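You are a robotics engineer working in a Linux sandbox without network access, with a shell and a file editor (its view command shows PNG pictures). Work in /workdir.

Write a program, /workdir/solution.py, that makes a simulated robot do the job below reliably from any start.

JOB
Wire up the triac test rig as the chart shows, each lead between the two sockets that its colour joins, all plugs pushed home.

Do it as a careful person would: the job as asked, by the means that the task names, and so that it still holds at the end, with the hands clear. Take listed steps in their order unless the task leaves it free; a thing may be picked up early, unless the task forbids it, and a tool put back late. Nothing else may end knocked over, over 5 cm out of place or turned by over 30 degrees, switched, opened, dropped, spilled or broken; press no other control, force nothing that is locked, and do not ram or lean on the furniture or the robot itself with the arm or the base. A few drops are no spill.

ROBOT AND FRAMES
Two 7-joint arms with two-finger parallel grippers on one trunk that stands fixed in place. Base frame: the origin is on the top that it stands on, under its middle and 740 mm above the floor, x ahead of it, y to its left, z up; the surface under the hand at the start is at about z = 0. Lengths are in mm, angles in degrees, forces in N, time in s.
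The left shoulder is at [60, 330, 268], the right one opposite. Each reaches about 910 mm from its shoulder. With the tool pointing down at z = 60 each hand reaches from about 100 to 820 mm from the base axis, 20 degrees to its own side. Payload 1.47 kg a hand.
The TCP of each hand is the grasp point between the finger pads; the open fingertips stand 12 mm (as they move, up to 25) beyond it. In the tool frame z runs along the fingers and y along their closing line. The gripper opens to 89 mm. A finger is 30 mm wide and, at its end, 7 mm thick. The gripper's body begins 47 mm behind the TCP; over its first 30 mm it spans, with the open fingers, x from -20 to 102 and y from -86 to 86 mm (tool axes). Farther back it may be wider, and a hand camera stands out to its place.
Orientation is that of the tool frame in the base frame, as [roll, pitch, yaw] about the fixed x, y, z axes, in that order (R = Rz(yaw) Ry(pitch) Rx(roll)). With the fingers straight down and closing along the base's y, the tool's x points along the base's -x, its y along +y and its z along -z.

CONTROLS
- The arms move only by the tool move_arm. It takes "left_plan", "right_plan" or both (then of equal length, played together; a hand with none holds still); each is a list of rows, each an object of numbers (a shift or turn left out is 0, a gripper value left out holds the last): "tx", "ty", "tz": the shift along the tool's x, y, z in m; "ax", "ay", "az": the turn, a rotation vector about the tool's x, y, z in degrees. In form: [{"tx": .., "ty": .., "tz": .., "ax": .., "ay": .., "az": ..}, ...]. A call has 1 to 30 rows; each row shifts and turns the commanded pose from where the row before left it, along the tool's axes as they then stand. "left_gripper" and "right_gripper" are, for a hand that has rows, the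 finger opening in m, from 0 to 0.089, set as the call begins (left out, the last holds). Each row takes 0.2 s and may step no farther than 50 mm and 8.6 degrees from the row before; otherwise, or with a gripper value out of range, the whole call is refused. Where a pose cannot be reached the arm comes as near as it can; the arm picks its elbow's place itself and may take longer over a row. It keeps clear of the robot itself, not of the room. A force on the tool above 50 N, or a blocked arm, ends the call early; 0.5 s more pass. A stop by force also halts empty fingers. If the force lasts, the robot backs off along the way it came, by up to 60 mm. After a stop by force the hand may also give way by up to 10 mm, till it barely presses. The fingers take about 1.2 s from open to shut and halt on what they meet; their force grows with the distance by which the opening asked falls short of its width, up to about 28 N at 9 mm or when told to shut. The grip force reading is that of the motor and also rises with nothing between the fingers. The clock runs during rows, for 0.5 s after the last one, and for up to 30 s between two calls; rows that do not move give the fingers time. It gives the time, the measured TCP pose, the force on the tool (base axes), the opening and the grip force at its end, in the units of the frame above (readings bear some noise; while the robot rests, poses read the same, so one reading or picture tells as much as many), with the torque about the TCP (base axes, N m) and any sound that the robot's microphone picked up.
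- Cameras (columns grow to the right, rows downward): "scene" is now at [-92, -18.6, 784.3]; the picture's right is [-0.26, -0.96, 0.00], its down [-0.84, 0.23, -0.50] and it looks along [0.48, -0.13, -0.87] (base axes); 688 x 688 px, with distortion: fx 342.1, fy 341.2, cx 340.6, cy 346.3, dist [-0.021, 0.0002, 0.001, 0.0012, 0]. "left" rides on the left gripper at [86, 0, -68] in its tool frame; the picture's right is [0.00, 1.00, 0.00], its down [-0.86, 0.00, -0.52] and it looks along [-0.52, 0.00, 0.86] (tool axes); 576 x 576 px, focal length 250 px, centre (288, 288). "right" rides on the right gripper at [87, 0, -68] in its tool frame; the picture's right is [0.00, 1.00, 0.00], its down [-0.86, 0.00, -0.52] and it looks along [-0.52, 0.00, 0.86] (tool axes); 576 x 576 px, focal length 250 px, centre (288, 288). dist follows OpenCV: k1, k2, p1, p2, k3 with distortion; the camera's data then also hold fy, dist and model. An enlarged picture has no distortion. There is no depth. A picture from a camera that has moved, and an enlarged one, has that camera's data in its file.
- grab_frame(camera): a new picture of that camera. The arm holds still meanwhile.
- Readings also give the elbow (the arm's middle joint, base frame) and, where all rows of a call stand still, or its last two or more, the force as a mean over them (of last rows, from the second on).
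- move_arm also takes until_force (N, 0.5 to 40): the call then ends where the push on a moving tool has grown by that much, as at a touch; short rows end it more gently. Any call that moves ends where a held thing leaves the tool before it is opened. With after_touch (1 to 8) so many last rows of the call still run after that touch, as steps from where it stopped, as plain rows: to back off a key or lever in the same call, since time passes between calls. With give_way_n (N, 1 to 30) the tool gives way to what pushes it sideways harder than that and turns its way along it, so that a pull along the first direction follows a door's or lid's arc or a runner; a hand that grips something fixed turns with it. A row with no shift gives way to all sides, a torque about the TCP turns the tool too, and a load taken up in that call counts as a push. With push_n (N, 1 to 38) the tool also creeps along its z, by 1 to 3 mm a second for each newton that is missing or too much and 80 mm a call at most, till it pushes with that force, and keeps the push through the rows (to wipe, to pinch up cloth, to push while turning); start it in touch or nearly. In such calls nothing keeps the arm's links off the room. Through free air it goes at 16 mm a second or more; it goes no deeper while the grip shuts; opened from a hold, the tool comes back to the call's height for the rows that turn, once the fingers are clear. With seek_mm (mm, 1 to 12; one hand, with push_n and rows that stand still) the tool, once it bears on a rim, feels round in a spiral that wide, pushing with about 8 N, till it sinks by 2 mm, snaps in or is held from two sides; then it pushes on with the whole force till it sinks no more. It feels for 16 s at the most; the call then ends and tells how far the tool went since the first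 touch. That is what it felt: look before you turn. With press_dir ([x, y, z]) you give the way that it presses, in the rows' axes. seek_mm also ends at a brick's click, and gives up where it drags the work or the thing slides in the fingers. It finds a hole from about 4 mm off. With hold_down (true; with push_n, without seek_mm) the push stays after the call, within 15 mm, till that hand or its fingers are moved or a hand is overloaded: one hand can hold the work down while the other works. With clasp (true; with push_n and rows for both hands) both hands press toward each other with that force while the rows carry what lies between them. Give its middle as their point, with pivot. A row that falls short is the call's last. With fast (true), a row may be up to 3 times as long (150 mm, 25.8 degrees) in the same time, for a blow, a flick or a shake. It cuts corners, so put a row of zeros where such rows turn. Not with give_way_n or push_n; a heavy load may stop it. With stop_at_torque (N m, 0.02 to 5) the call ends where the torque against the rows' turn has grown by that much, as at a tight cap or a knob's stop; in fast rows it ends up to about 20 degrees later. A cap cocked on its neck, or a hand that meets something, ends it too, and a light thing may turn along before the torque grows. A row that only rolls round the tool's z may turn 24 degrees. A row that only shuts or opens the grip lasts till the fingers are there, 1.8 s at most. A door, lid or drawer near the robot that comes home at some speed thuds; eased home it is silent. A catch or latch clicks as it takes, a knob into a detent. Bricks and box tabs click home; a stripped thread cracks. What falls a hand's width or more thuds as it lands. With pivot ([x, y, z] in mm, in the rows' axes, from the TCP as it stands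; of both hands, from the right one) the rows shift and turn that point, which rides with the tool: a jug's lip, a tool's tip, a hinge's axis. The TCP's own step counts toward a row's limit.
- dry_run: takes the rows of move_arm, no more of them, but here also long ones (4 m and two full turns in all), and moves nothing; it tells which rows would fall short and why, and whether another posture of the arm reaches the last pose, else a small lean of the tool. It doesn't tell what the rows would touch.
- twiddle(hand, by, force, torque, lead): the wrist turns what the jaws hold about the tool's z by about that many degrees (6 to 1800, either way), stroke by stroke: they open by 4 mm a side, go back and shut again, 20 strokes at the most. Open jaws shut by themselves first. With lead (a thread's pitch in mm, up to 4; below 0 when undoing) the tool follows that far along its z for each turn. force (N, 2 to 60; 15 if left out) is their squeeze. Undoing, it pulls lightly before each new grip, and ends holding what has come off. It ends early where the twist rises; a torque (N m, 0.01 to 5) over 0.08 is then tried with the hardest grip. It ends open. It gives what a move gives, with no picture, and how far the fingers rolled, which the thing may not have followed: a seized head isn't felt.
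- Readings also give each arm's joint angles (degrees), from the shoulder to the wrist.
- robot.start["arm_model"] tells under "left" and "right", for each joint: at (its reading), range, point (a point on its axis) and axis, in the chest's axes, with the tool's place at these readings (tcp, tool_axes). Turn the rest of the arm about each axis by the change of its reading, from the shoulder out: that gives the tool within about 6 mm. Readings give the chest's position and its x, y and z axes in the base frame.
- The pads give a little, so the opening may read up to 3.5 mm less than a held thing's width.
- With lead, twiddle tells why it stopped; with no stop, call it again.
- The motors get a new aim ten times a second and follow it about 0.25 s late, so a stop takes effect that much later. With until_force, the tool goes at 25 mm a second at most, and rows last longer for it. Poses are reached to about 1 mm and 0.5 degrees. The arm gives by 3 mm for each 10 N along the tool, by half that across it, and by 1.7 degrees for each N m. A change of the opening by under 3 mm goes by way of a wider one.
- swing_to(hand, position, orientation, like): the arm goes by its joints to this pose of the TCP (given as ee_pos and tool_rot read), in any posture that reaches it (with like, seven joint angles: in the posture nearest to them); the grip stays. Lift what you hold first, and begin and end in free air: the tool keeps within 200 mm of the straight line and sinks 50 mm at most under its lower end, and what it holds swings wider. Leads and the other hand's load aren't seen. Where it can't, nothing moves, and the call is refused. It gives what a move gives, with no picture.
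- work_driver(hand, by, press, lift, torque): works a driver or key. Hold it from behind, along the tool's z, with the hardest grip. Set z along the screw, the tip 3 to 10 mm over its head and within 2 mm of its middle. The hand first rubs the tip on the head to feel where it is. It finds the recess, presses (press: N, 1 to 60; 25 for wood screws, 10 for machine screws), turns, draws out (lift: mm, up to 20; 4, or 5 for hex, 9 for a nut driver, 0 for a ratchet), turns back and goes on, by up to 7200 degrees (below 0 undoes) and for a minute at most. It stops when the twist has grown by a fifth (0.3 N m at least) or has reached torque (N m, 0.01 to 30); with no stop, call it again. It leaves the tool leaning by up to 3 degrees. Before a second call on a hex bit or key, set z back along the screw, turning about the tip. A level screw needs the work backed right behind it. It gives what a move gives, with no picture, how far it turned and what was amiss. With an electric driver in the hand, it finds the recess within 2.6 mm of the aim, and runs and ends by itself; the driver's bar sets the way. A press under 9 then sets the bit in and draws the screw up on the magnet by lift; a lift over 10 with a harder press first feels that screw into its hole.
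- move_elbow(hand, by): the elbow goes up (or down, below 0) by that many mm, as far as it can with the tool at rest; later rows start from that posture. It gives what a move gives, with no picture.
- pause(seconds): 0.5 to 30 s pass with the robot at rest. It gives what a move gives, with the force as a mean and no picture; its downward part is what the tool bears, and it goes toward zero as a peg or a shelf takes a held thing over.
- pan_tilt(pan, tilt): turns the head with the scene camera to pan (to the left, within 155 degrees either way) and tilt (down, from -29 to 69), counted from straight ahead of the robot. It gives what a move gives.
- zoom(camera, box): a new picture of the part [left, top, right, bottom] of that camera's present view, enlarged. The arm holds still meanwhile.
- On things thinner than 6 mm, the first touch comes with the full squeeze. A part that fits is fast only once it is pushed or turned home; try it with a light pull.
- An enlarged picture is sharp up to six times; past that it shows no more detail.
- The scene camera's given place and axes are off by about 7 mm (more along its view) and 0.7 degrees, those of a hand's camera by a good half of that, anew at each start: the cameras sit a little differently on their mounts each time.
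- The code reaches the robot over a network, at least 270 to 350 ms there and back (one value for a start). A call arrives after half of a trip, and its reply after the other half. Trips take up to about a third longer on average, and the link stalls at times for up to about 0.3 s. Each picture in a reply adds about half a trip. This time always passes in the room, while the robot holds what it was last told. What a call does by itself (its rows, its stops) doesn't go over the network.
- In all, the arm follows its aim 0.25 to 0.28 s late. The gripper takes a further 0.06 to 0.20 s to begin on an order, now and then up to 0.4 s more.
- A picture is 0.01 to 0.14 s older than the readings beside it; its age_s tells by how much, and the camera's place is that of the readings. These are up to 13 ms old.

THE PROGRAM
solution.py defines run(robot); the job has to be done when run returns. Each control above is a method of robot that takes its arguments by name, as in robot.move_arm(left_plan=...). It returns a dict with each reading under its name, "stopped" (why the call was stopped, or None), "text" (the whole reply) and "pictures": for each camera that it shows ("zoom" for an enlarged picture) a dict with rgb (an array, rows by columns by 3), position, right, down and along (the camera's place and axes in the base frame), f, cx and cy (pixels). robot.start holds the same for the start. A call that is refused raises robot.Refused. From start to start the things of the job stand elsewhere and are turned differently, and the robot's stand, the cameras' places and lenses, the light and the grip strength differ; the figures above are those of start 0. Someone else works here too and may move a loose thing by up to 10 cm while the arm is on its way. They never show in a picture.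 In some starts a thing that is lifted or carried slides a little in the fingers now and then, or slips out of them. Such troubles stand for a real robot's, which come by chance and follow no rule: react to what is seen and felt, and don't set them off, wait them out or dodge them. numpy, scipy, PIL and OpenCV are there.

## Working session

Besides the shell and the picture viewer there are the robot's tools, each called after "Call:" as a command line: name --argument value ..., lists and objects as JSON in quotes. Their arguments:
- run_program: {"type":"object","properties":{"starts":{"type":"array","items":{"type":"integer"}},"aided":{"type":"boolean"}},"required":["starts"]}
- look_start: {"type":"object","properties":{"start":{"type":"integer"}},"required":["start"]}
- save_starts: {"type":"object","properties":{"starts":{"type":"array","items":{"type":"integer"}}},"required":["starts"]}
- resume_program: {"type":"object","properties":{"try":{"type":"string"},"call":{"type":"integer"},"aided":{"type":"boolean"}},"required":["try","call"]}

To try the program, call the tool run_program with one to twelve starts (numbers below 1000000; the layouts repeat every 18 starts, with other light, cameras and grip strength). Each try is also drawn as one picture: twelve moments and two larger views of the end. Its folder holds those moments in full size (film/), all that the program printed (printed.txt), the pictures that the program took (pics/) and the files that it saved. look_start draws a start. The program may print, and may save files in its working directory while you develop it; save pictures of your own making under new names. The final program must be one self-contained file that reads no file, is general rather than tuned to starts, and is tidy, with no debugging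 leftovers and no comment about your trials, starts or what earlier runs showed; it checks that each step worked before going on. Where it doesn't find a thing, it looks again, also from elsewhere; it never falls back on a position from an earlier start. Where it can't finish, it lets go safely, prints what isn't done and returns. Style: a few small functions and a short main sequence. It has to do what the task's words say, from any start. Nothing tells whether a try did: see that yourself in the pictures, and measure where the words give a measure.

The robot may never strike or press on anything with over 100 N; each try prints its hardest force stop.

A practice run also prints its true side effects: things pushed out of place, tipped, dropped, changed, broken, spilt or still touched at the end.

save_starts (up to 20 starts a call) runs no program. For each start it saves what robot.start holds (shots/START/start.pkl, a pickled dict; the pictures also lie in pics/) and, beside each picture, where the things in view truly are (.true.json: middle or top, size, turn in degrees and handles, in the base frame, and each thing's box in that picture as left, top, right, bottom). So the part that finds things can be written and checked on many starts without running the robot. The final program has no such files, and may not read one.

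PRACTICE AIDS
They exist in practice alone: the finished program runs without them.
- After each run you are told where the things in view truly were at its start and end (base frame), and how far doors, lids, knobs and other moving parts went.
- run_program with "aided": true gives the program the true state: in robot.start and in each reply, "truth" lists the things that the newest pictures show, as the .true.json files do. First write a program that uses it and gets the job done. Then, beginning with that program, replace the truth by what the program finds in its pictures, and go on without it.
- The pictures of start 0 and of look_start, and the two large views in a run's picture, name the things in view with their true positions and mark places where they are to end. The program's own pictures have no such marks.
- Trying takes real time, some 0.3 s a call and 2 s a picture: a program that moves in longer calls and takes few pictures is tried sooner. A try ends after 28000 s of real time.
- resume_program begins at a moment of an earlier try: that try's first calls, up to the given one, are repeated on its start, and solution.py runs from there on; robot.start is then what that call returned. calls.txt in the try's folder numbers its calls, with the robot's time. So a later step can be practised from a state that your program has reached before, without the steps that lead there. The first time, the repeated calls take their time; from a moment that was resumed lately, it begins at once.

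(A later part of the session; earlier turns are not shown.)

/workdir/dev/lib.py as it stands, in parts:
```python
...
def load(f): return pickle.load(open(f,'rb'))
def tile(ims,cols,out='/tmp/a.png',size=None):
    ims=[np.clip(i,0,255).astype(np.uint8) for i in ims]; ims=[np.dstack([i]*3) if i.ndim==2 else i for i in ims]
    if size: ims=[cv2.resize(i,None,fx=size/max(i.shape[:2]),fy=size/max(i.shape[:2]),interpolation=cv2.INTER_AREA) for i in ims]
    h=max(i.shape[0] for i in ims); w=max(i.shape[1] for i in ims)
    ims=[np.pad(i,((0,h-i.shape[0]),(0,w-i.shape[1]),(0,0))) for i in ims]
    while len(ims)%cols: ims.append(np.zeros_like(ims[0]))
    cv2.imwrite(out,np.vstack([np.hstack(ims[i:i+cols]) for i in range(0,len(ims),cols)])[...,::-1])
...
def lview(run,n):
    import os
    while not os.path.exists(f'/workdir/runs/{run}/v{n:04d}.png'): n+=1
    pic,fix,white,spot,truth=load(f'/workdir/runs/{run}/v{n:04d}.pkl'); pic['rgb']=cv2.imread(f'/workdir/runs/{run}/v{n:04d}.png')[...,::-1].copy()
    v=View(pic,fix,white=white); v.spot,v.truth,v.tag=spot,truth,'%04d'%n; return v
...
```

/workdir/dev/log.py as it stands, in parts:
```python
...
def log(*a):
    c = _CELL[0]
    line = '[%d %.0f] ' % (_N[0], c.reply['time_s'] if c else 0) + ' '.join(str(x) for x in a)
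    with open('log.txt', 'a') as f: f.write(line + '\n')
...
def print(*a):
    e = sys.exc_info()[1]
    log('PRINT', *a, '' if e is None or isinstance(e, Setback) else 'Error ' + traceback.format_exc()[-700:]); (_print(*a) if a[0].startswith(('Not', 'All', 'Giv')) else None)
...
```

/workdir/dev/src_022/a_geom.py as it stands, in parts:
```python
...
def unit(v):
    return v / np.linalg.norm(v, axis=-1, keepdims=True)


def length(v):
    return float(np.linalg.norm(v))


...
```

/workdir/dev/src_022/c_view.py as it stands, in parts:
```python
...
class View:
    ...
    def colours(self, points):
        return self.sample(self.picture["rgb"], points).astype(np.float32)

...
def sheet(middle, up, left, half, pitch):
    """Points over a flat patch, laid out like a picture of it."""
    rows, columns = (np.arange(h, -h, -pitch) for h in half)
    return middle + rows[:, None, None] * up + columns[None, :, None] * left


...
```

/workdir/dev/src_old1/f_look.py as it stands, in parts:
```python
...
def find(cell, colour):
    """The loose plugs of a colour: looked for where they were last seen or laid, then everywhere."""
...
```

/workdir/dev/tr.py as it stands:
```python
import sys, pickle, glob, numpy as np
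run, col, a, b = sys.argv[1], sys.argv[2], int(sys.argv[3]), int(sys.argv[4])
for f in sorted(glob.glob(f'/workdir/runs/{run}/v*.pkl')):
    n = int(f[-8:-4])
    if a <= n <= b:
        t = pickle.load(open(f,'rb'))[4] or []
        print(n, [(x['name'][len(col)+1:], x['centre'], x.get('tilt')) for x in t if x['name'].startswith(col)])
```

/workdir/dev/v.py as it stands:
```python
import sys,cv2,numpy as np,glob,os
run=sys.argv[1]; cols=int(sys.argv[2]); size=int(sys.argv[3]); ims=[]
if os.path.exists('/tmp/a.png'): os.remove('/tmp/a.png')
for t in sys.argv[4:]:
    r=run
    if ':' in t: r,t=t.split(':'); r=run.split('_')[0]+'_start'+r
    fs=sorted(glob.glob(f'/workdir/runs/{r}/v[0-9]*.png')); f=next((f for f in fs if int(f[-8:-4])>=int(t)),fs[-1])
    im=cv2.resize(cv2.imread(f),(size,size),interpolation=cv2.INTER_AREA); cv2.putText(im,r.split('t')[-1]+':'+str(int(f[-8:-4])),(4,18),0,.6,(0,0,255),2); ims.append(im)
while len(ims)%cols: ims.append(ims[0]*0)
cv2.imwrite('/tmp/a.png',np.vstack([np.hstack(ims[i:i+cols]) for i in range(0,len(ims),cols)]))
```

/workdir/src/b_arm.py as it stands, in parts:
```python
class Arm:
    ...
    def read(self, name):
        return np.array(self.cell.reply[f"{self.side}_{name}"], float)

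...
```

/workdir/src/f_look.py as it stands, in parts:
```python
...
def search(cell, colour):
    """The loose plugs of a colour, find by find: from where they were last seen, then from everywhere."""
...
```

```bash
cd /workdir; for f in runs/025_*/log.txt; do grep -B8 -A12 PULLUP $f | grep -E "INHAND|touch \[|press [0-9]|PULLUP|PUSH|heard" | cut -c1-150 | sed "s|^|${f:14:2} |"; done
```

```text
56 [554 1232]   INHAND over left no truth open 12.2 28.3 F [ 0.3 -0.2  0.5]
56 [557 1237]     touch [0. 7. 0.] pin out by 0.0
56 [560 1243]     press 9 from [-0.5 -0.2 14.3] by [ 0.2 -0.8 -9.8] F [ 0.4 -0.2 -0.2]
56 [561 1245]     @_pr move_ {'push_n': 22, 'give_way_n': 2}  ['heard: snap']
56 [562 1246]     press 22 from [-0.5 -1.1  4.5] by [ 0.2 -0.4 -2.7] F [-0.4  0.3  3.4]
56 [562 1246]   PULLUP left
56 [566 1251]     @pull_up move_ {'give_way_n': 2, 'until_force': 30}  ['heard: pop']
56 [571 1260]     touch [ -0. -13.  -0.] pin out by -1.1
56 [574 1266]     press 9 from [ 0.7 -0.3 15.2] by [ -0.5  -1.2 -10.5] F [0.1 0.3 0.2]
56 [576 1269]     press 22 from [-0.1 -1.6  4.7] by [ 0.1 -0.1 -1.6] F [-0.6  0.7  4.1]
56 [576 1269]   PULLUP left
56 [585 1283]     touch [ 0.  0. 13.] pin out by 0.3
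56 [587 1298]     @_pr move_ {'push_n': 9, 'seek_mm': 8} row 2 (left hand): it sank and bears ag ['touch: [-0.1, 0.4, -4.6]', 'heard: snap'] ('l', array(
56 [588 1299]     press 9 from [ 0.1  0.2 14.9] by [ -1.   -1.3 -14. ] F [-0.1  0.2  0. ]
56 [590 1303]     press 22 from [-0.8 -1.3  1. ] by [ 0.5 -0.1 -1.8] F [-0.2 -0.8  0.3]
56 [590 1303]   PUSH True [-0.4 -1.5 -0.8] F [-0.2 -0.8  0.3] open 12.2
56 [592 1304]   INHAND over right no truth open 12.2 27.7 F [ 0.1 -0.4 -0.2]
56 [595 1309]     touch [0. 7. 0.] pin out by -0.1
57 [409 888]   INHAND over left err [ 3.1  0.6 -4.5] tilt 0/0 yaw 78/78 open 12.2 28.1 F [ 1.   0.  -0.1]
57 [412 893]     touch [0. 7. 0.] pin out by 0.2
57 [415 898]     press 22 from [-0.9  0.6 13.5] by [ 0.5  0.5 -0.4] F [-1.5 -0.4  2.1]
57 [415 898]   PULLUP left
57 [424 912]     touch [ -0. -13.  -0.] pin out by -2.7
57 [427 927]     press 9 from [ 0.2 -0.5 17. ] by [ -0.7  -4.6 -12.1] F [-0.8 -0.2 -0.1]
57 [428 929]     @_pr move_ {'push_n': 22, 'give_way_n': 2}  ['heard: snap']
57 [429 930]     press 22 from [-0.3 -5.3  5. ] by [ 0.1 -0.5 -5.1] F [-0.3 -2.2  1.8]
57 [429 930]   PUSH True [-0.3 -5.7 -0.1] F [-0.3 -2.2  1.8] open 12.2
57 [431 931]   INHAND over right err [ 7.2 -0.4  2. ] tilt 0/1 yaw 17/17 open 12.1 27.7 F [ 0.3 -0.2  0.5]
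57 [434 937]     touch [0. 7. 0.] pin out by -6.0
58 [194 421]   INHAND over left err [ 2.9 -0.3  1.3] tilt 0/4 yaw 3/3 open 11.8 27.7 F [1.3 0.7 0.5]
58 [197 426]     touch [0. 7. 0.] pin out by -2.5
58 [200 436]     press 9 from [ 0.2  0.6 15.4] by [ 0.7  3.6 -9.5] F [ 0.4 -1.1  0.1]
58 [202 439]     press 22 from [0.6 3.7 6.1] by [ 0.1  0.  -2.6] F [-0.6 -0.9  0.3]
58 [202 439]   PULLUP left
58 [211 453]     touch [ -0. -13.  -0.] pin out by -0.1
58 [214 462]     press 9 from [ 0.3  0.7 15.5] by [ 0.2  1.7 -9.9] F [ 0.9 -0.8  0. ]
58 [215 465]     @_pr move_ {'push_n': 22, 'give_way_n': 2}  ['heard: snap']
58 [216 466]     press 22 from [0.4 2.6 5.5] by [ 0.  -0.2 -5.7] F [ 0.  -0.8  0.8]
58 [216 466]   PUSH True [ 0.5  2.4 -0.2] F [ 0.  -0.8  0.8] open 11.8
58 [218 467]   INHAND over right err [-1.1 -0.1 -0.9] tilt 0/1 yaw 72/73 open 12.1 27.7 F [-0.1  0.1  0.1]
58 [221 472]     touch [0. 7. 0.] pin out by 1.1
58 [300 652]   PUSH True [ 0.8  1.3 -0.3] F [0.7 0.1 0.4] open 12.2
58 [302 653]   INHAND over right err [ 0.2 -0.2  1.1] tilt 0/1 yaw 3/2 open 12.3 28.0 F [ 1.1 -0.6  0.3]
58 [305 658]     touch [0. 7. 0.] pin out by 0.2
58 [308 664]     press 9 from [ 0.1 -0.2 15.8] by [  0.8  -1.4 -10.5] F [0.8 0.  0.2]
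58 [310 668]     press 22 from [ 0.7 -1.8  5.2] by [ 1.  -0.7 -3.5] F [-0.4  0.6  0.8]
58 [310 668]   PULLUP right
58 [319 682]     touch [ -0. -13.  -0.] pin out by 0.4
58 [322 690]     press 9 from [-0.2  0.5 15.7] by [  0.5  -2.3 -10.6] F [0.9 0.2 0.2]
58 [324 693]     press 22 from [ 0.3 -1.9  5. ] by [ 0.9 -0.7 -3.5] F [-0.5  0.2  1. ]
58 [324 693]   PULLUP right
58 [333 707]     touch [ 0.  0. 13.] pin out by 0.1
58 [336 714]     press 9 from [ 0.4  0.6 15.5] by [  0.6  -1.8 -10.7] F [-0.2  0.3  0.4]
58 [337 716]     @_pr move_ {'push_n': 22, 'give_way_n': 2}  ['heard: snap']
58 [338 717]     press 22 from [ 0.9 -1.5  4.7] by [-0.1 -0.1 -4.8] F [-0.5  0.7  1.2]
58 [338 717]   PUSH True [ 0.7 -1.6 -0.1] F [-0.5  0.7  1.2] open 12.3
62 [198 439]   INHAND over left err [ 4.1 -0.6 -4.8] tilt 0/2 yaw 6/6 open 11.9 27.7 F [ 0.2 -0.6  0. ]
62 [201 444]     touch [0. 7. 0.] pin out by -0.6
62 [204 450]     press 22 from [-0.3 -0.  13.6] by [ 1.4 -0.7 -1.4] F [-0.9 -0.5  2.2]
62 [204 450]   PULLUP left
62 [213 465]     touch [ -0. -13.  -0.] pin out by -2.9
62 [216 472]     press 9 from [-1.7 -2.2 15.6] by [  1.1  -2.9 -10.3] F [ 0.8 -1.4  1.9]
62 [217 475]     @_pr move_ {'push_n': 22, 'give_way_n': 2}  ['heard: snap']
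62 [218 476]     press 22 from [-0.2 -5.   5.3] by [ 0.2  0.2 -6. ] F [-0.2  0.5  1.9]
62 [218 476]   PUSH True [ 0.  -5.  -0.6] F [-0.2  0.5  1.9] open 11.9
62 [220 477]   INHAND over right err [ 0.5 -0.4  1.3] tilt 0/1 yaw 76/77 open 12.0 27.7 F [ 0.8 -0.1 -0.1]
62 [223 482]     touch [0. 7. 0.] pin out by -0.8
```

```bash
cd /workdir; cat > /tmp/z.py <<'E'
import sys; sys.path.insert(0,'/workdir/dev')
from lib import *
ims=[]
for run,ns,at in (('025_start57',(431,632,636),(290,-124,60)),('025_start62',(390,583,587),(318,-118,60))):
    for n in ns:
        v=lview(run,n); at=np.array(at,float); ray=unit(at-v.at); side=unit(np.cross(ray,Z)); pts=sheet(at,np.cross(side,ray),-side,(45,45),.2)
        ims.append(v.colours(pts)*1.2); print(v.tag)
tile(ims,3)
E
python /tmp/z.py; python dev/tr.py 025_start57 green 355 640 | awk '{k=$0; sub(/^[^ ]+ /,"",k); if (k!=p) print; p=k}' | cut -c1-200
```

```text
0431
0633
0637
0390
0584
0588
355 [('lead', [409.0, -16.0, 364.0], None), ('plug', [403.0, -9.0, 219.0], 54), ('plug', [371.0, -56.0, 483.0], 81)]
361 [('lead', [409.0, -16.0, 364.0], None), ('plug', [403.0, -9.0, 219.0], 54), ('plug', [371.0, -56.0, 482.0], 81)]
364 [('lead', [411.0, -12.0, 365.0], None), ('plug', [409.0, 1.0, 219.0], 55), ('plug', [371.0, -56.0, 482.0], 81)]
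375 [('lead', [437.0, -54.0, 376.0], None), ('plug', [414.0, -68.0, 470.0], 26), ('plug', [453.0, -37.0, 215.0], 39)]
387 [('lead', [380.0, -8.0, 378.0], None), ('plug', [355.0, 4.0, 472.0], 26), ('plug', [406.0, -13.0, 218.0], 40)]
409 [('lead', [298.0, -99.0, 93.0], None), ('plug', [288.0, -119.0, 91.0], 1), ('plug', [281.0, -45.0, 86.0], 0)]
417 [('lead', [298.0, -98.0, 92.0], None), ('plug', [288.0, -119.0, 91.0], 1), ('plug', [279.0, -42.0, 74.0], 0)]
431 [('lead', [298.0, -98.0, 91.0], None), ('plug', [288.0, -119.0, 91.0], 1), ('plug', [279.0, -48.0, 58.0], 0)]
449 [('lead', [295.0, -91.0, 81.0], None), ('plug', [290.0, -124.0, 60.0], 0), ('plug', [279.0, -48.0, 58.0], 0)]
```

View /tmp/a.png

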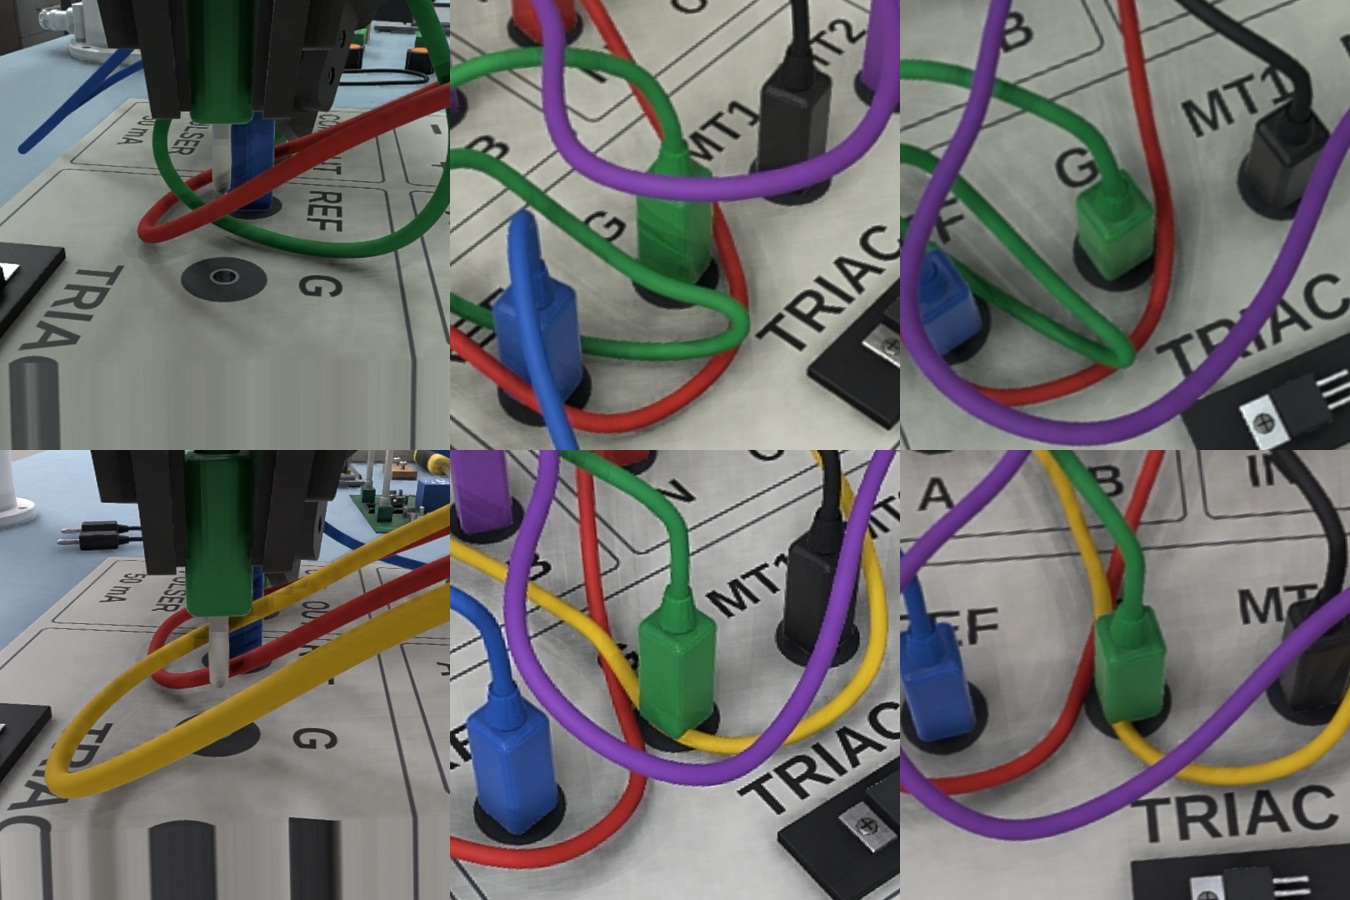

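```bash
cd /workdir; cat > /tmp/p.py <<'E'
import re,glob,numpy as np
num=lambda s:np.array([float(x) for x in re.findall(r'-?\d+\.?\d*',s)])
R=[]
for f in sorted(glob.glob('/workdir/runs/02[245]_*/log.txt')):
    last={}; side=None; tilt=None
    for l in open(f):
        if ' CATCH ' in l: side=l.split()[-1]
        m=re.search(r'hanging .* tilt (\d+)',l)
        if m: tilt=int(m.group(1))
        if 'caught pushed' in l: last[side]=(float(l.split()[-2]),tilt,l.split()[0])
        m=re.search(r'INHAND over (\w+) err \[(.*?)\]',l)
        if m and m.group(1) in last:
            p,t,n=last.pop(m.group(1)); e=num(m.group(2))
            R.append((p,t,e[0],e[2],f.split('/')[-2][2:].replace('_start','/'),n))
print('pushed>0: est, tilt, true low, true pushed')
for r in sorted(R):
    if r[0]>0: print('%.1f t%d low %.1f push %.1f'%(r[0],r[1],r[2]+.45*r[0],r[3]+r[0]),r[4],r[5],end=' | ')
z=np.array([r[1:4] for r in R if r[0]==0]); print('\n',len(z),'low',np.percentile(z[:,1],[0,5,50,95,99,100]),'push',np.percentile(z[:,2],[0,5,50,95,99,100]))
for r in R:
    if r[0]==0 and (abs(r[2])>3.4 or abs(r[3])>3.4): print(r)
E
python /tmp/p.py; grep -h "not between\|sit square" runs/02[25]_*/log.txt | wc -l
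```

```text
pushed>0: est, tilt, true low, true pushed
4.0 t12 low 3.6 push -1.0 2/8 [373 | 4.1 t2 low 3.7 push -1.3 5/61 [244 | 4.1 t3 low 2.5 push -0.2 5/54 [251 | 4.2 t2 low 3.7 push 0.8 2/9 [328 | 4.2 t22 low 4.0 push 0.4 2/11 [666 | 4.4 t4 low 4.4 push 0.2 5/56 [182 | 4.4 t14 low 4.2 push 0.8 2/10 [404 | 4.5 t2 low 5.2 push -0.8 5/57 [246 | 4.5 t2 low 5.2 push -0.2 2/6 [427 | 4.6 t6 low 2.5 push 2.7 5/56 [376 | 5.0 t3 low 4.0 push 0.3 2/6 [167 | 5.3 t40 low 5.5 push 0.8 5/57 [402 | 5.4 t11 low 3.6 push 0.7 2/12 [400 | 5.5 t3 low 3.2 push -0.6 5/54 [335 | 5.6 t8 low 5.4 push -1.4 5/65 [332 | 5.6 t23 low 5.5 push 0.8 2/0 [248 | 5.6 t28 low 4.4 push -0.4 4/38 [115 | 5.7 t5 low 5.1 push 0.1 5/65 [246 | 5.7 t26 low 5.4 push -0.3 5/61 [343 | 6.0 t10 low 4.3 push 6.8 5/55 [78 | 6.1 t12 low 4.4 push 1.2 5/62 [374 | 6.3 t3 low 3.6 push 5.0 5/58 [380 | 6.3 t20 low 7.0 push 2.1 2/0 [189 | 6.6 t2 low 7.1 push 1.8 5/62 [170 | 6.8 t2 low 2.2 push 2.6 2/0 [407 | 7.6 t3 low 5.0 push 1.7 2/11 [325 | 7.8 t2 low 5.4 push 5.4 2/13 [182 | 7.9 t10 low 5.4 push 10.2 2/1 [77 | 
 205 low [-2.8   -0.98   1.2    3.18   3.988  7.2  ] push [-2.7  -1.4   0.3   2.08  2.9   5.4 ]
(0.0, 23, np.float64(3.7), np.float64(0.2), '2/13', '[203')
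(0.0, 2, np.float64(3.5), np.float64(-0.5), '2/13', '[362')
(0.0, 12, np.float64(3.6), np.float64(-0.4), '2/17', '[307')
(0.0, 3, np.float64(4.3), np.float64(1.2), '2/17', '[286')
(0.0, 28, np.float64(4.0), np.float64(0.6), '5/56', '[115')
(0.0, 15, np.float64(3.6), np.float64(1.3), '5/56', '[355')
(0.0, 54, np.float64(7.2), np.float64(2.0), '5/57', '[366')
(0.0, 3, np.float64(1.4), np.float64(5.4), '5/62', '[269')
17
```

```bash
cd /workdir; cat > /tmp/z.py <<'E'
import sys,re; sys.path.insert(0,'/workdir/dev')
from lib import *
ims=[]
for f in sorted(glob.glob('/workdir/runs/02[25]_*/log.txt')):
    run=f.split('/')[-2]; L=open(f).read().split('\n')
    for i,l in enumerate(L):
        if 'not between' in l or 'sit square' in l:
            h=next(x for x in L[i::-1] if ' hanging [' in x); n=int(re.findall(r"'(\d+)'",h)[-1]); col=re.search(r'The (\w+) lead',l).group(1)
            v0=lview(run,n); v=lview(run,n+1); at=v.spot
            T=[[t for t in w.truth if t['name']==col+' plug' and length(np.array(t['centre'])-at)<40] for w in (v0,v)]
            d=(np.array(T[1][0]['centre'])-T[0][0]['centre']) if all(T) else None
            print(run[2:].replace('_start','/'),l[:12],col,l.split(':')[1][10:30],'moved',d,'tilt',[t[0]['tilt'] for t in T if t],'yaw',[t[0]['yaw'] for t in T if t],h[h.find('err'):])
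            im=v.picture['rgb'].copy(); cv2.putText(im,run[2:].replace('_start','/')+' '+v.tag,(5,40),0,1.3,(255,255,0),3); ims.append(im)
tile(ims,6,size=260)
E
python /tmp/z.py
```

```text
2/11 [114 237] PR red is not between the f moved [-5. 20. -2.] tilt [26, 29] yaw [-57.0, -4.0] err [-0.8  0.7 -0. ] tilt 27/26 yaw 38/33
2/11 [347 810] PR blue does not sit square  moved [-7. -7. -3.] tilt [12, 11] yaw [-129.0, -123.0] err [0.3 0.6 0.3] tilt 11/12 yaw 47/51
2/11 [477 1140] P red is not between the f moved [ 3. 24. -2.] tilt [65, 68] yaw [-48.0, -51.0] err [ 1.  -0.5 -1.1] tilt 64/65 yaw 10/42
2/11 [497 1175] P red is not between the f moved [ 5. 22.  0.] tilt [67, 69] yaw [-51.0, -54.0] err [ 1.   0.2 -0.2] tilt 65/67 yaw 2/39
2/11 [517 1210] P red is not between the f moved [ 5. 23. -1.] tilt [67, 70] yaw [-52.0, -53.0] err [ 0.3 -0.3 -0.3] tilt 66/67 yaw 89/38
2/11 [537 1245] P red is not between the f moved [ 4. 20. -1.] tilt [67, 70] yaw [-53.0, -54.0] err [ 0.6 -0.5 -0.8] tilt 66/67 yaw 88/37
2/11 [557 1280] P red is not between the f moved [ 3. 21. -1.] tilt [67, 70] yaw [-53.0, -55.0] err [ 0.2 -0.3 -0.1] tilt 66/67 yaw 89/37
2/11 [577 1315] P red is not between the f moved [ 3. 21. -2.] tilt [67, 70] yaw [-53.0, -55.0] err [ 0.5 -0.6 -0.6] tilt 66/67 yaw 87/37
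2/11 [608 1366] P red is not between the f moved [ 4. 21. -2.] tilt [66, 69] yaw [-53.0, -56.0] err [ 0.8 -0.4 -0.7] tilt 65/66 yaw 90/37
2/17 [77 162] PRI red does not sit square  moved [  3. -13.  -4.] tilt [5, 4] yaw [-85.0, -82.0] err [ 0.7 -0.5  0.3] tilt 4/5 yaw 6/5
2/8 [713 1679] P blue is not between the f moved [ -3. -21.  -4.] tilt [60, 66] yaw [-144.0, -143.0] err [-0.2  1.5 -0.8] tilt 58/60 yaw 49/36
2/8 [733 1718] P blue is not between the f moved [ 10. -21.  -4.] tilt [62, 69] yaw [-114.0, -111.0] err [-0.4  1.5 -0.1] tilt 60/62 yaw 79/66
2/9 [84 173] PRI red is not between the f moved [ -1. -17.  -2.] tilt [1, 1] yaw [-93.0, -94.0] err [0.2 0.2 1.4] tilt 2/1 yaw 86/87
2/9 [104 213] PR red is not between the f moved [  7. -14.  -2.] tilt [1, 1] yaw [-63.0, -63.0] err [-0.1 -1.   0.7] tilt 2/1 yaw 24/27
5/54 [515 1142] P purple does not sit square  moved None tilt [] yaw [] h
5/65 [606 1424] P purple does not sit square  moved None tilt [] yaw [] h
5/69 [162 390] PR yellow does not sit square  moved [-1. -7. -1.] tilt [4, 3] yaw [-99.0, -99.0] err [-0.3 -0.9 -0.2] tilt 3/4 yaw 79/81
```

View /tmp/a.png

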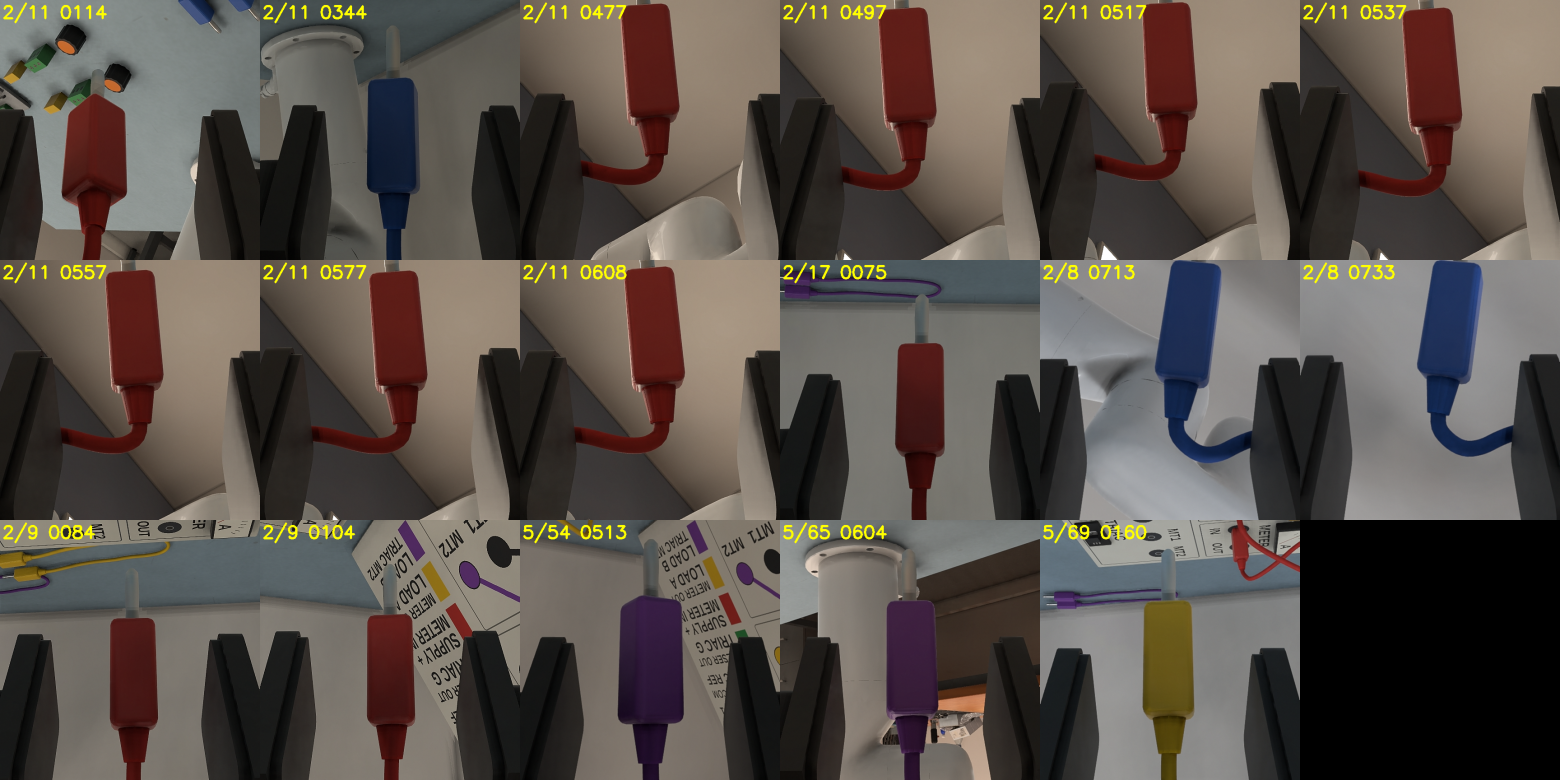

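```bash
cd /workdir; awk '/LEAD purple/,0' runs/025_start65/log.txt | cut -c1-200 | head -50; python dev/v.py 025_start65 4 380 468 471 476 486 489 496 499 556
```

```text
[463 1066] LEAD purple [0, 1, 2, 4, 5, 6, 7, 8, 9, 10]
[466 1074]   glance [ 235.1 -410.7    0. ]
[472 1084]   settle none purple [ 225. -303.   17.] h74 ['0469', '0472']
[472 1084]   plug purple [ 217. -366.    9.] h267 crowd 0.26 exp 1.00 ['0469', '0472'] no truth
[472 1084]   plug purple [ 200. -355.    6.] h246 crowd 0.41 exp 1.00 ['0469', '0472'] no truth
[472 1084]   PICK 0.2s right 15 ('[ 200. -355.    6.] h246', 'toolz', [0.71, 0.0, -0.71], 'shift -18 open 26', 'q', array([-16., -27.,  55., 148.,  -3.,  87., 145.]))
[480 1102]   gripped 2.5 23.7 F [-0.8 -1.  -0.4] match [0.89] moved [ 0.6 -0.1  0. ] no truth
[480 1102]  CATCH left
[489 1139] PRINT The purple lead: no plug is seen hanging. 
[490 1141]  CATCH left
[499 1159] PRINT The purple lead: no plug is seen hanging. 
[500 1161]  CATCH left
[509 1180] PRINT The purple lead: no plug is seen hanging. 
[510 1182]  CATCH left
[518 1200] PRINT The purple lead: no plug is seen hanging. 
[519 1202]  CATCH left
[528 1221] PRINT The purple lead: no plug is seen hanging. 
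[529 1223]  CATCH left
[538 1242] PRINT The purple lead: no plug is seen hanging. 
[539 1243]  CATCH left
[548 1263] PRINT The purple lead: no plug is seen hanging. 
[549 1265]  PUTASIDE
[557 1318]  DONE purple 10 10
[557 1318] LEAD purple [0, 1, 2, 4, 5, 6, 7, 8, 9, 10]
[559 1321]   glance [ 227.1 -297.2    0. ]
[562 1327]   glance [ 280. -360.    0.]
[565 1332]   glance [ 480. -360.    0.]
[568 1337]   glance [ 182.6 -106.2    0. ]
[572 1344]   glance [260.  143.8   0. ]
[578 1352]   plug purple [257.  95.   6.] h254 crowd 0.03 exp 1.00 ['0575', '0578'] no truth
[578 1352]   plug purple [242. 115.   6.] h218 crowd 0.14 exp 1.00 ['0575', '0578'] no truth
[578 1352]   PICK 0.2s left 13 ('[257.  95.   6.] h254', 'toolz', [0.0, 0.0, -1.0], 'shift 8 open 19', 'q', array([ 56., -29.,  -4., 151.,  -2.,  59., -53.]))
[586 1370]   gripped 12.0 23.9 F [ 0.  -0.7  0.1] match [0.95] moved [-0.6 -0.4  0. ] no truth
[586 1370]  CATCH right
[598 1410]   hanging [384. -14. 218.] h318 [0.96, 0.78, 0.87] ['0592', '0595', '0598'] no truth
[598 1410]   plan 0.1s None [384. -14. 218.] h318 awk 4
[601 1416]   hanging [384. -15. 218.] h319 [0.91, 0.87, 0.9, 0.9] ['0592', '0595', '0598', '0601'] no truth
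[606 1424] PRINT The purple lead: the plug does not sit square in the fingers. 
[606 1424]  HANDOVER left
[609 1432]  CATCH left
[621 1456]   hanging [415. -29. 221.] h99 [0.96, 0.83, 0.93] ['0615', '0618', '0621'] no truth
[621 1456]   plan 0.1s None [415. -29. 221.] h99 awk 2
[624 1461]   hanging [415. -29. 221.] h99 [0.92, 0.92, 0.93, 0.91] ['0615', '0618', '0621', '0624'] no truth
[629 1469]   caught pushed 5.5 12.0
[629 1469]  HANDOVER right
[632 1478]  CATCH right
[644 1495]   hanging [420.  -5. 228.] h310 [0.84, 0.84, 0.8] ['0638', '0641', '0644'] no truth
[645 1498]    swivel right [ 20.   5. -15.   1. -10.  -8.   6.] [-0.7  0.2  0.1]
[645 1498]   plan 0.2s None [420.  -5. 228.] h310 awk 5
[648 1502]   hanging [420.  -5. 228.] h309 [0.81, 0.86, 0.83, 0.88] ['0638', '0641', '0644', '0648'] no truth
```

View /tmp/a.png

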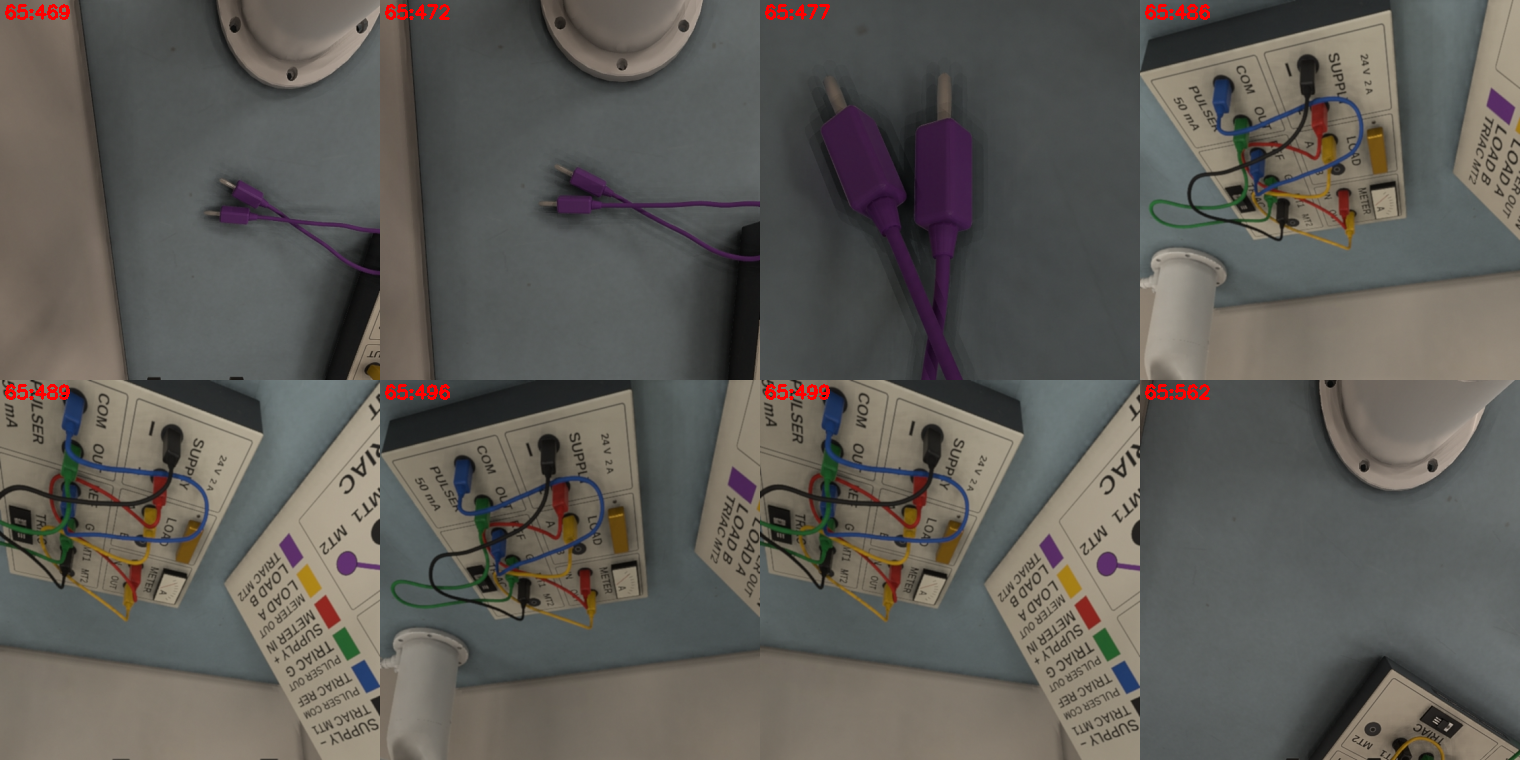

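```bash
cd /workdir; cat > /tmp/z.py <<'E'
import sys,re,glob,pickle,numpy as np
for d in sorted(glob.glob('/workdir/runs/0[12][1-8]_start*')):
    if d.split('/')[-1][:3] not in('018','022','025','024'): continue
    last={}; out=[]
    for f in sorted(glob.glob(d+'/v*.pkl')):
        for t in pickle.load(open(f,'rb'))[4] or []:
            if t['name'].endswith('plug'): continue
            c=np.array(t['centre']); k=t['name']
            if k.endswith('lead'):
                if k in last and c[2]<12 and last[k][2]<12 and np.linalg.norm(c-last[k])>20: out.append((f[-8:-4],k,(c-last[k]).tolist()))
            elif k in last and k in('triac test rig','wiring chart') and np.linalg.norm(c-last[k])>2: out.append((f[-8:-4],k,(c-last[k]).tolist()))
            last[k]=c
    if out: print(d[14:],out)
E
python /tmp/z.py; grep -l "held thing\|left the tool\|slipped" runs/0*/log.txt; awk '/LEAD blue/,/HANDOVER/' runs/025_start58/log.txt | cut -c1-190;  awk '/LEAD green/,/CATCH/' runs/025_start58/log.txt | cut -c1-190
```

```text
018_start0 [('0066', 'purple lead', [-58.0, 29.0, 0.0])]
018_start15 [('0335', 'triac test rig', [3.0, 3.0, 0.0])]
018_start5 [('0291', 'blue lead', [15.0, 33.0, 0.0])]
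022_start0 [('0154', 'purple lead', [-59.0, 29.0, 0.0]), ('0304', 'green lead', [-62.0, -23.0, 0.0])]
runs/014_start5/log.txt
runs/016_start3/log.txt
runs/016_start8/log.txt
runs/022_start0/log.txt
runs/022_start15/log.txt
runs/022_start16/log.txt
runs/022_start9/log.txt
[230 499] LEAD blue [1, 2, 4, 5]
[233 508]   glance [166.5  -1.4   0. ]
[239 518]   plug blue [167.  -0.   6.] h199 crowd 0.00 exp 0.58 ['0236', '0239'] err [-0.4 -0.6  0. ] tilt 90/90 yaw 19/18
[239 518]   plug blue [180. -36.   6.] h199 crowd 0.00 exp 0.61 ['0236', '0239'] err [-0.7  0.5  0. ] tilt 90/90 yaw 19/18
[239 518]   PICK 0.2s left 69 ('[180. -36.   6.] h199', 'toolz', [0.0, 0.0, -1.0], 'shift 0 open 26', 'q', array([ 98., -15., -25., 138.,  -8.,  56., -83.]))
[247 535]   gripped 12.2 28.3 F [0.  0.6 0.3] match [0.97] moved [-0.3  0.1  0. ] err [-0.5  0.3  0. ] tilt 90/90 yaw 18/19
[247 535]  CATCH right
[249 562]     @hang swing {'hand': 'left'}  ['heard: thud']
[259 576]   hanging [401. -20. 216.] h273 [0.95, 0.96, 0.88] ['0253', '0256', '0259'] err [-1.1 -1.  -0.4] tilt 3/3 yaw 2/1
[259 576]   plan 0.1s None [401. -20. 216.] h273 awk 5
[262 581]   hanging [401. -20. 216.] h272 [0.93, 0.94, 0.93, 0.92] ['0253', '0256', '0259', '0262'] err [-1.1 -1.  -0.4] tilt 2/3 yaw 2/1
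[267 590]   caught pushed 0.0 12.3
[267 590]  HANDOVER left
[342 735] LEAD green [1, 2, 4, 5, 6, 8]
[345 744]   glance [257.5 -24.4   0. ]
[351 753]   settle none green [271.  69.   8.] h258 ['0348', '0351']
[351 753]   plug green [256. -48.   6.] h257 crowd 0.00 exp 1.00 ['0348', '0351'] err [-0.1 -0.5  0. ] tilt 90/90 yaw 77/81
[351 753]   plug green [229. -44.   6.] h249 crowd 0.00 exp 1.00 ['0348', '0351'] err [ 0.2 -0.7  0. ] tilt 90/90 yaw 69/31
[351 753]   PICK 1.0s left 34 ('[229. -44.   6.] h249', 'toolz', [0.0, 0.0, -1.0], 'shift 0 open 19', 'q', array([ 29., -10.,  35., 133.,   7.,  56., -51.]))
[358 769]     @take move_ {'until_force': 5} row 3 (left hand): the force on the too [] ('l', array([229., -46.,  30.]), array([ 0.2,  0. , -0.1]))
[360 772]   gripped 11.9 27.5 F [ 0.5 -0.8  0.8] match [0.93] moved [-0.1 -0.1  0. ] err [ 0.3 -0.8  0. ] tilt 90/90 yaw 69/76
[360 772]  CATCH right
```

```bash
cd /workdir; grep -n -B3 -A4 "held thing\|left the tool\|slipped" runs/022_start{9,16}/log.txt runs/016_start{3,8}/log.txt runs/014_start5/log.txt | cut -c6-230; head -c 600 runs/025_start58/calls.txt; ls runs/025_start58 | grep -v "^[vhs][0-9t]"; ls runs/025_start58/pics | head -3
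```

```text
022_start9/log.txt-254-[732 1730]     @rise move_ {'until_force': 10}  ['heard: pop']
022_start9/log.txt-255-[733 1732]  CATCH left
022_start9/log.txt-256-[734 1739]     @hoist move_ {'until_force': 20} row 5 (right hand): the force on the to ['heard: thud'] ('r', array([ 405., -314.,  373.]), array([-0.1, -0.1, -0.6]))
022_start9/log.txt:257:[734 1739] PRINT The yellow lead: the lead is caught or has slipped. 
022_start9/log.txt-258-[737 1742]   glance [ 239.5 -413.8    0. ]
022_start9/log.txt-259-[743 1756]   plug yellow [ 275. -342.    6.] h116 crowd 0.01 ['0740', '0743'] err [-0.1 -0.8  0. ] tilt 90/90 yaw 26/11
022_start9/log.txt-260-[743 1756]   settle none yellow [ 286. -329.   71.] h80 ['0740', '0743']
022_start9/log.txt-261-[743 1756]   PICK 0.2s right 36 ('[ 275. -342.    6.] h116', 'toolz', [0.4, -0.14, -0.91], 'shift 0 open 34', 'q', array([-27., -35.,  -7., 156.,  16.,  76.,  46.]))

022_start16/log.txt-99-[287 671]   plug blue [275. 174.   6.] h172 crowd 0.00 ['0279', '0282', '0287'] err [-0.9 -1.2  0. ] tilt 90/90 yaw 82/83
022_start16/log.txt-100-[290 678]   gripped 12.0 28.1 F [-0.5  0.8 -0.5]
022_start16/log.txt-101-[290 678]  CATCH right
022_start16/log.txt:102:[291 680]     @hoist move_ {'until_force': 20} row 1 (left hand): the held thing left  [] ('l', array([276., 174.,  46.]), array([ -3.4, -34.8,   8.3]))
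022_start16/log.txt:103:[293 683] PRINT The blue lead: the lead is caught or has slipped. 
022_start16/log.txt-104-[299 706]   glance [278.5 132.5   0. ]
022_start16/log.txt-105-[305 716]   plug blue [278. 134.   6.] h175 crowd 0.08 ['0302', '0305'] err [-0.8 -0.7  0. ] tilt 90/90 yaw 85/85
022_start16/log.txt-106-[305 716]   plug blue [275. 176.   6.] h173 crowd 0.00 ['0302', '0305'] err [-1.  -0.3  0. ] tilt 90/90 yaw 83/83
022_start16/log.txt-107-[305 716]   PICK 0.2s left 82 ('[275. 176.   6.] h173', 'toolz', [0.0, 0.0, -1.0], 'shift -9 open 26', 'q', array([ 37., -39.,  -3., 157.,  -2.,  61.,  30.]))

016_start3/log.txt-15-[88 151] WATCH 150.8:380,47,129 t3 y137
016_start3/log.txt-16-[93 156] WATCH 154.1:380,47,129 t1 y137 | 155.7:380,47,129 t1 y137
016_start3/log.txt-17-[93 156] CAUGHT [380.  47. 133.] 16.5 28.0
016_start3/log.txt:18:[95 164]     move_arm {} row 14 (right hand): the held thing left the tool; the commanded pose []
016_start3/log.txt-19-[95 164] Traceback (most recent call last):
016_start3/log.txt-20-  File "solution.py", line 1242, in run
016_start3/log.txt-21-    R.move(compose(plug_pose([*(C2+245*Z-47*Y),270,90]),H),step=25)
016_start3/log.txt-22-    ~~~~~~^^^^^^^^^^^^^^^^^^^^^^^^^^^^^^^^^^^^^^^^^^^^^^^^^^^^^^^^^

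016_start3/log.txt-25-           ~~~~~~~~~^^^^^^^^^^^^^^^^^^^^^^^^
016_start3/log.txt-26-  File "solution.py", line 276, in play
016_start3/log.txt-27-    raise Setback(f"the {self.side} arm was stopped: {stopped}")
016_start3/log.txt:28:<run_path>.Setback: the right arm was stopped: stopped in row 14 (right hand): the held thing left the tool; the commanded pose is now the measured one
016_start3/log.txt-29-

016_start8/log.txt-14-[93 152] WATCH 152.4:383,45,126 t2 y131
016_start8/log.txt-15-[98 157] WATCH 155.8:385,45,126 t2 y130 | 157.3:385,45,126 t2 y130
016_start8/log.txt-16-[98 157] CAUGHT [383.  45. 130.] 16.8 26.0
016_start8/log.txt:17:[100 165]     move_arm {} row 13 (right hand): the held thing left the tool; the commanded pose ['heard: thud']
016_start8/log.txt-18-[100 165] Traceback (most recent call last):
016_start8/log.txt-19-  File "solution.py", line 1242, in run
016_start8/log.txt-20-    R.move(compose(plug_pose([*(C2+245*Z-47*Y),270,90]),H),step=25)
016_start8/log.txt-21-    ~~~~~~^^^^^^^^^^^^^^^^^^^^^^^^^^^^^^^^^^^^^^^^^^^^^^^^^^^^^^^^^

016_start8/log.txt-24-           ~~~~~~~~~^^^^^^^^^^^^^^^^^^^^^^^^
016_start8/log.txt-25-  File "solution.py", line 276, in play
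016_start8/log.txt-26-    raise Setback(f"the {self.side} arm was stopped: {stopped}")
016_start8/log.txt:27:<run_path>.Setback: the right arm was stopped: stopped in row 13 (right hand): the held thing left the tool; the commanded pose is now the measured one
016_start8/log.txt-28-

014_start5/log.txt-531-[1404 3711]   PLAN 0.3s left [390.  -7.   7.] h245 toolz [0.78, 0.0, -0.63] q [  12.    7.    5.  127.   50.   66. -129.] socket 4 goal [ 417. -210.   62.] h180 trail None
014_start5/log.txt-532-[1409 3720]   plug red [389.5  -6.9   7.1 244.6   4.7   0.6] crowd 0.00 ['1401', '1404', '1409'] err [-0.2 -0.4 -1.3] dh -2.4 tilt 86
014_start5/log.txt-533-[1412 3727]   gripped 10.0 28.1 F [-0.3  2.8  4.1]
014_start5/log.txt:534:[1413 3728]     move_arm {'until_force': 6} stopped in row 2 (left hand): the held thing left the tool; the commanded pose is now the measured one [] F [0.3, 0.1, 0.9] [0.8, 0.2, -0.9]
014_start5/log.txt-535-[1413 3728]   make_safe left [394.1   5.2  43.3] 0.0 <run_path>.Setback: the lead was caught
014_start5/log.txt-536-[1415 3733] PRINT red lead: the lead was caught
014_start5/log.txt-537-[1415 3733] ADVANCE red [0, 1, 2, 6, 7, 8, 9, 10]
014_start5/log.txt-538-[1415 3733]   glance [ 429.5 -115.5    0. ]

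014_start5/log.txt-586-[1528 3969]   PLAN 0.3s left [336.  -3.   6.] h257 toolz [0.78, 0.0, -0.63] q [  27.   -9.  -10.  149.   63.   58. -131.] socket 5 goal [ 419. -248.   62.] h180 trail None
014_start5/log.txt-587-[1533 3979]   plug yellow [335.8  -3.2   6.  257.8   0.    0.2] crowd 0.06 ['1525', '1528', '1533'] err [-0.9 -0.3 -1. ] dh -0.2 tilt 86
014_start5/log.txt-588-[1536 3985]   gripped 12.2 28.1 F [-0.2  0.1  0.2]
014_start5/log.txt:589:[1538 3990]     move_arm {} stopped in row 8 (left hand): the held thing left the tool; the commanded pose is now the measured one [] F [-1.1, -0.2, 0.5] [0.4, 0.0, 0.8]
014_start5/log.txt:590:[1538 3990]   make_safe left [338.1 -33.6 109.8] 0.0 <run_path>.Setback: the left arm was stopped: stopped in row 8 (left hand): the held thing left the tool; the commanded pose is now the measured one
014_start5/log.txt:591:[1540 3994] PRINT yellow lead: the left arm was stopped: stopped in row 8 (left hand): the held thing left the tool; the commanded pose is now the measured one
014_start5/log.txt-592-[1540 3994] ADVANCE yellow [0, 1, 2, 6, 7, 8, 9, 10]
014_start5/log.txt-593-[1540 3994]   glance [ 280. -410.    0.]
014_start5/log.txt-594-[1544 4001]   glance [ 480. -410.    0.]
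014_start5/log.txt-595-[1547 4006]   glance [ 180. -390.    0.]
1 2.0 s move_arm
2 3.9 s swing_to
3 6.5 s swing_to
4 6.8 s zoom
5 11.6 s swing_to
6 12.6 s move_arm
7 13.0 s zoom
8 15.0 s swing_to
9 16.1 s move_arm
10 16.4 s zoom
11 18.7 s swing_to
12 19.8 s move_arm
13 20.1 s zoom
14 22.8 s swing_to
15 23.8 s move_arm
16 24.1 s zoom
17 26.8 s swing_to
18 27.8 s move_arm
19 28.1 s zoom
20 33.0 s swing_to
21 34.1 s move_arm
22 34.4 s zoom
23 39.0 s swing_to
24 40.0 s move_arm
25 40.4 s zoom
26 45.0 s swing_to
27 47.5 s swing_to
28 48.6 s move_arm
29 48.9 s zoom
30 56.3 s swing_to
31 57.3 s move_arm
32 57.7 s zoom
33 60.5 s swing_to
34 61.5 s move_arm
35 61.9calls.txt
film
film.png
log.txt
pics
printed.txt
solution.py
000_left.json
000_left.png
000_right.json
```

```bash
cd /workdir; cat > /tmp/z.py <<'E'
import sys,re; sys.path.insert(0,'/workdir/dev')
from lib import *
ims=[]
for k in (54,55,57,58,62,65):
    d=f'/workdir/runs/025_start{k}'
    sp=sorted(glob.glob(d+'/h*_spread.png'))[:2]; ov=sorted(glob.glob(d+'/h*_over.png'))[:2]
    for a,b in zip(sp,ov):
        for f in (a,b):
            im=cv2.imread(f)[...,::-1].copy(); n=im.shape[0]; im=im[int(n*.12):int(n*.88),int(n*.12):int(n*.88)].copy(); cv2.putText(im,str(k)+' '+f.split('/')[-1][1:-4],(5,40),0,1.2,(255,255,0),3); ims.append(im*1.2)
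tile(ims,6,size=320)
E
python /tmp/z.py
```

```text
(no output)
```

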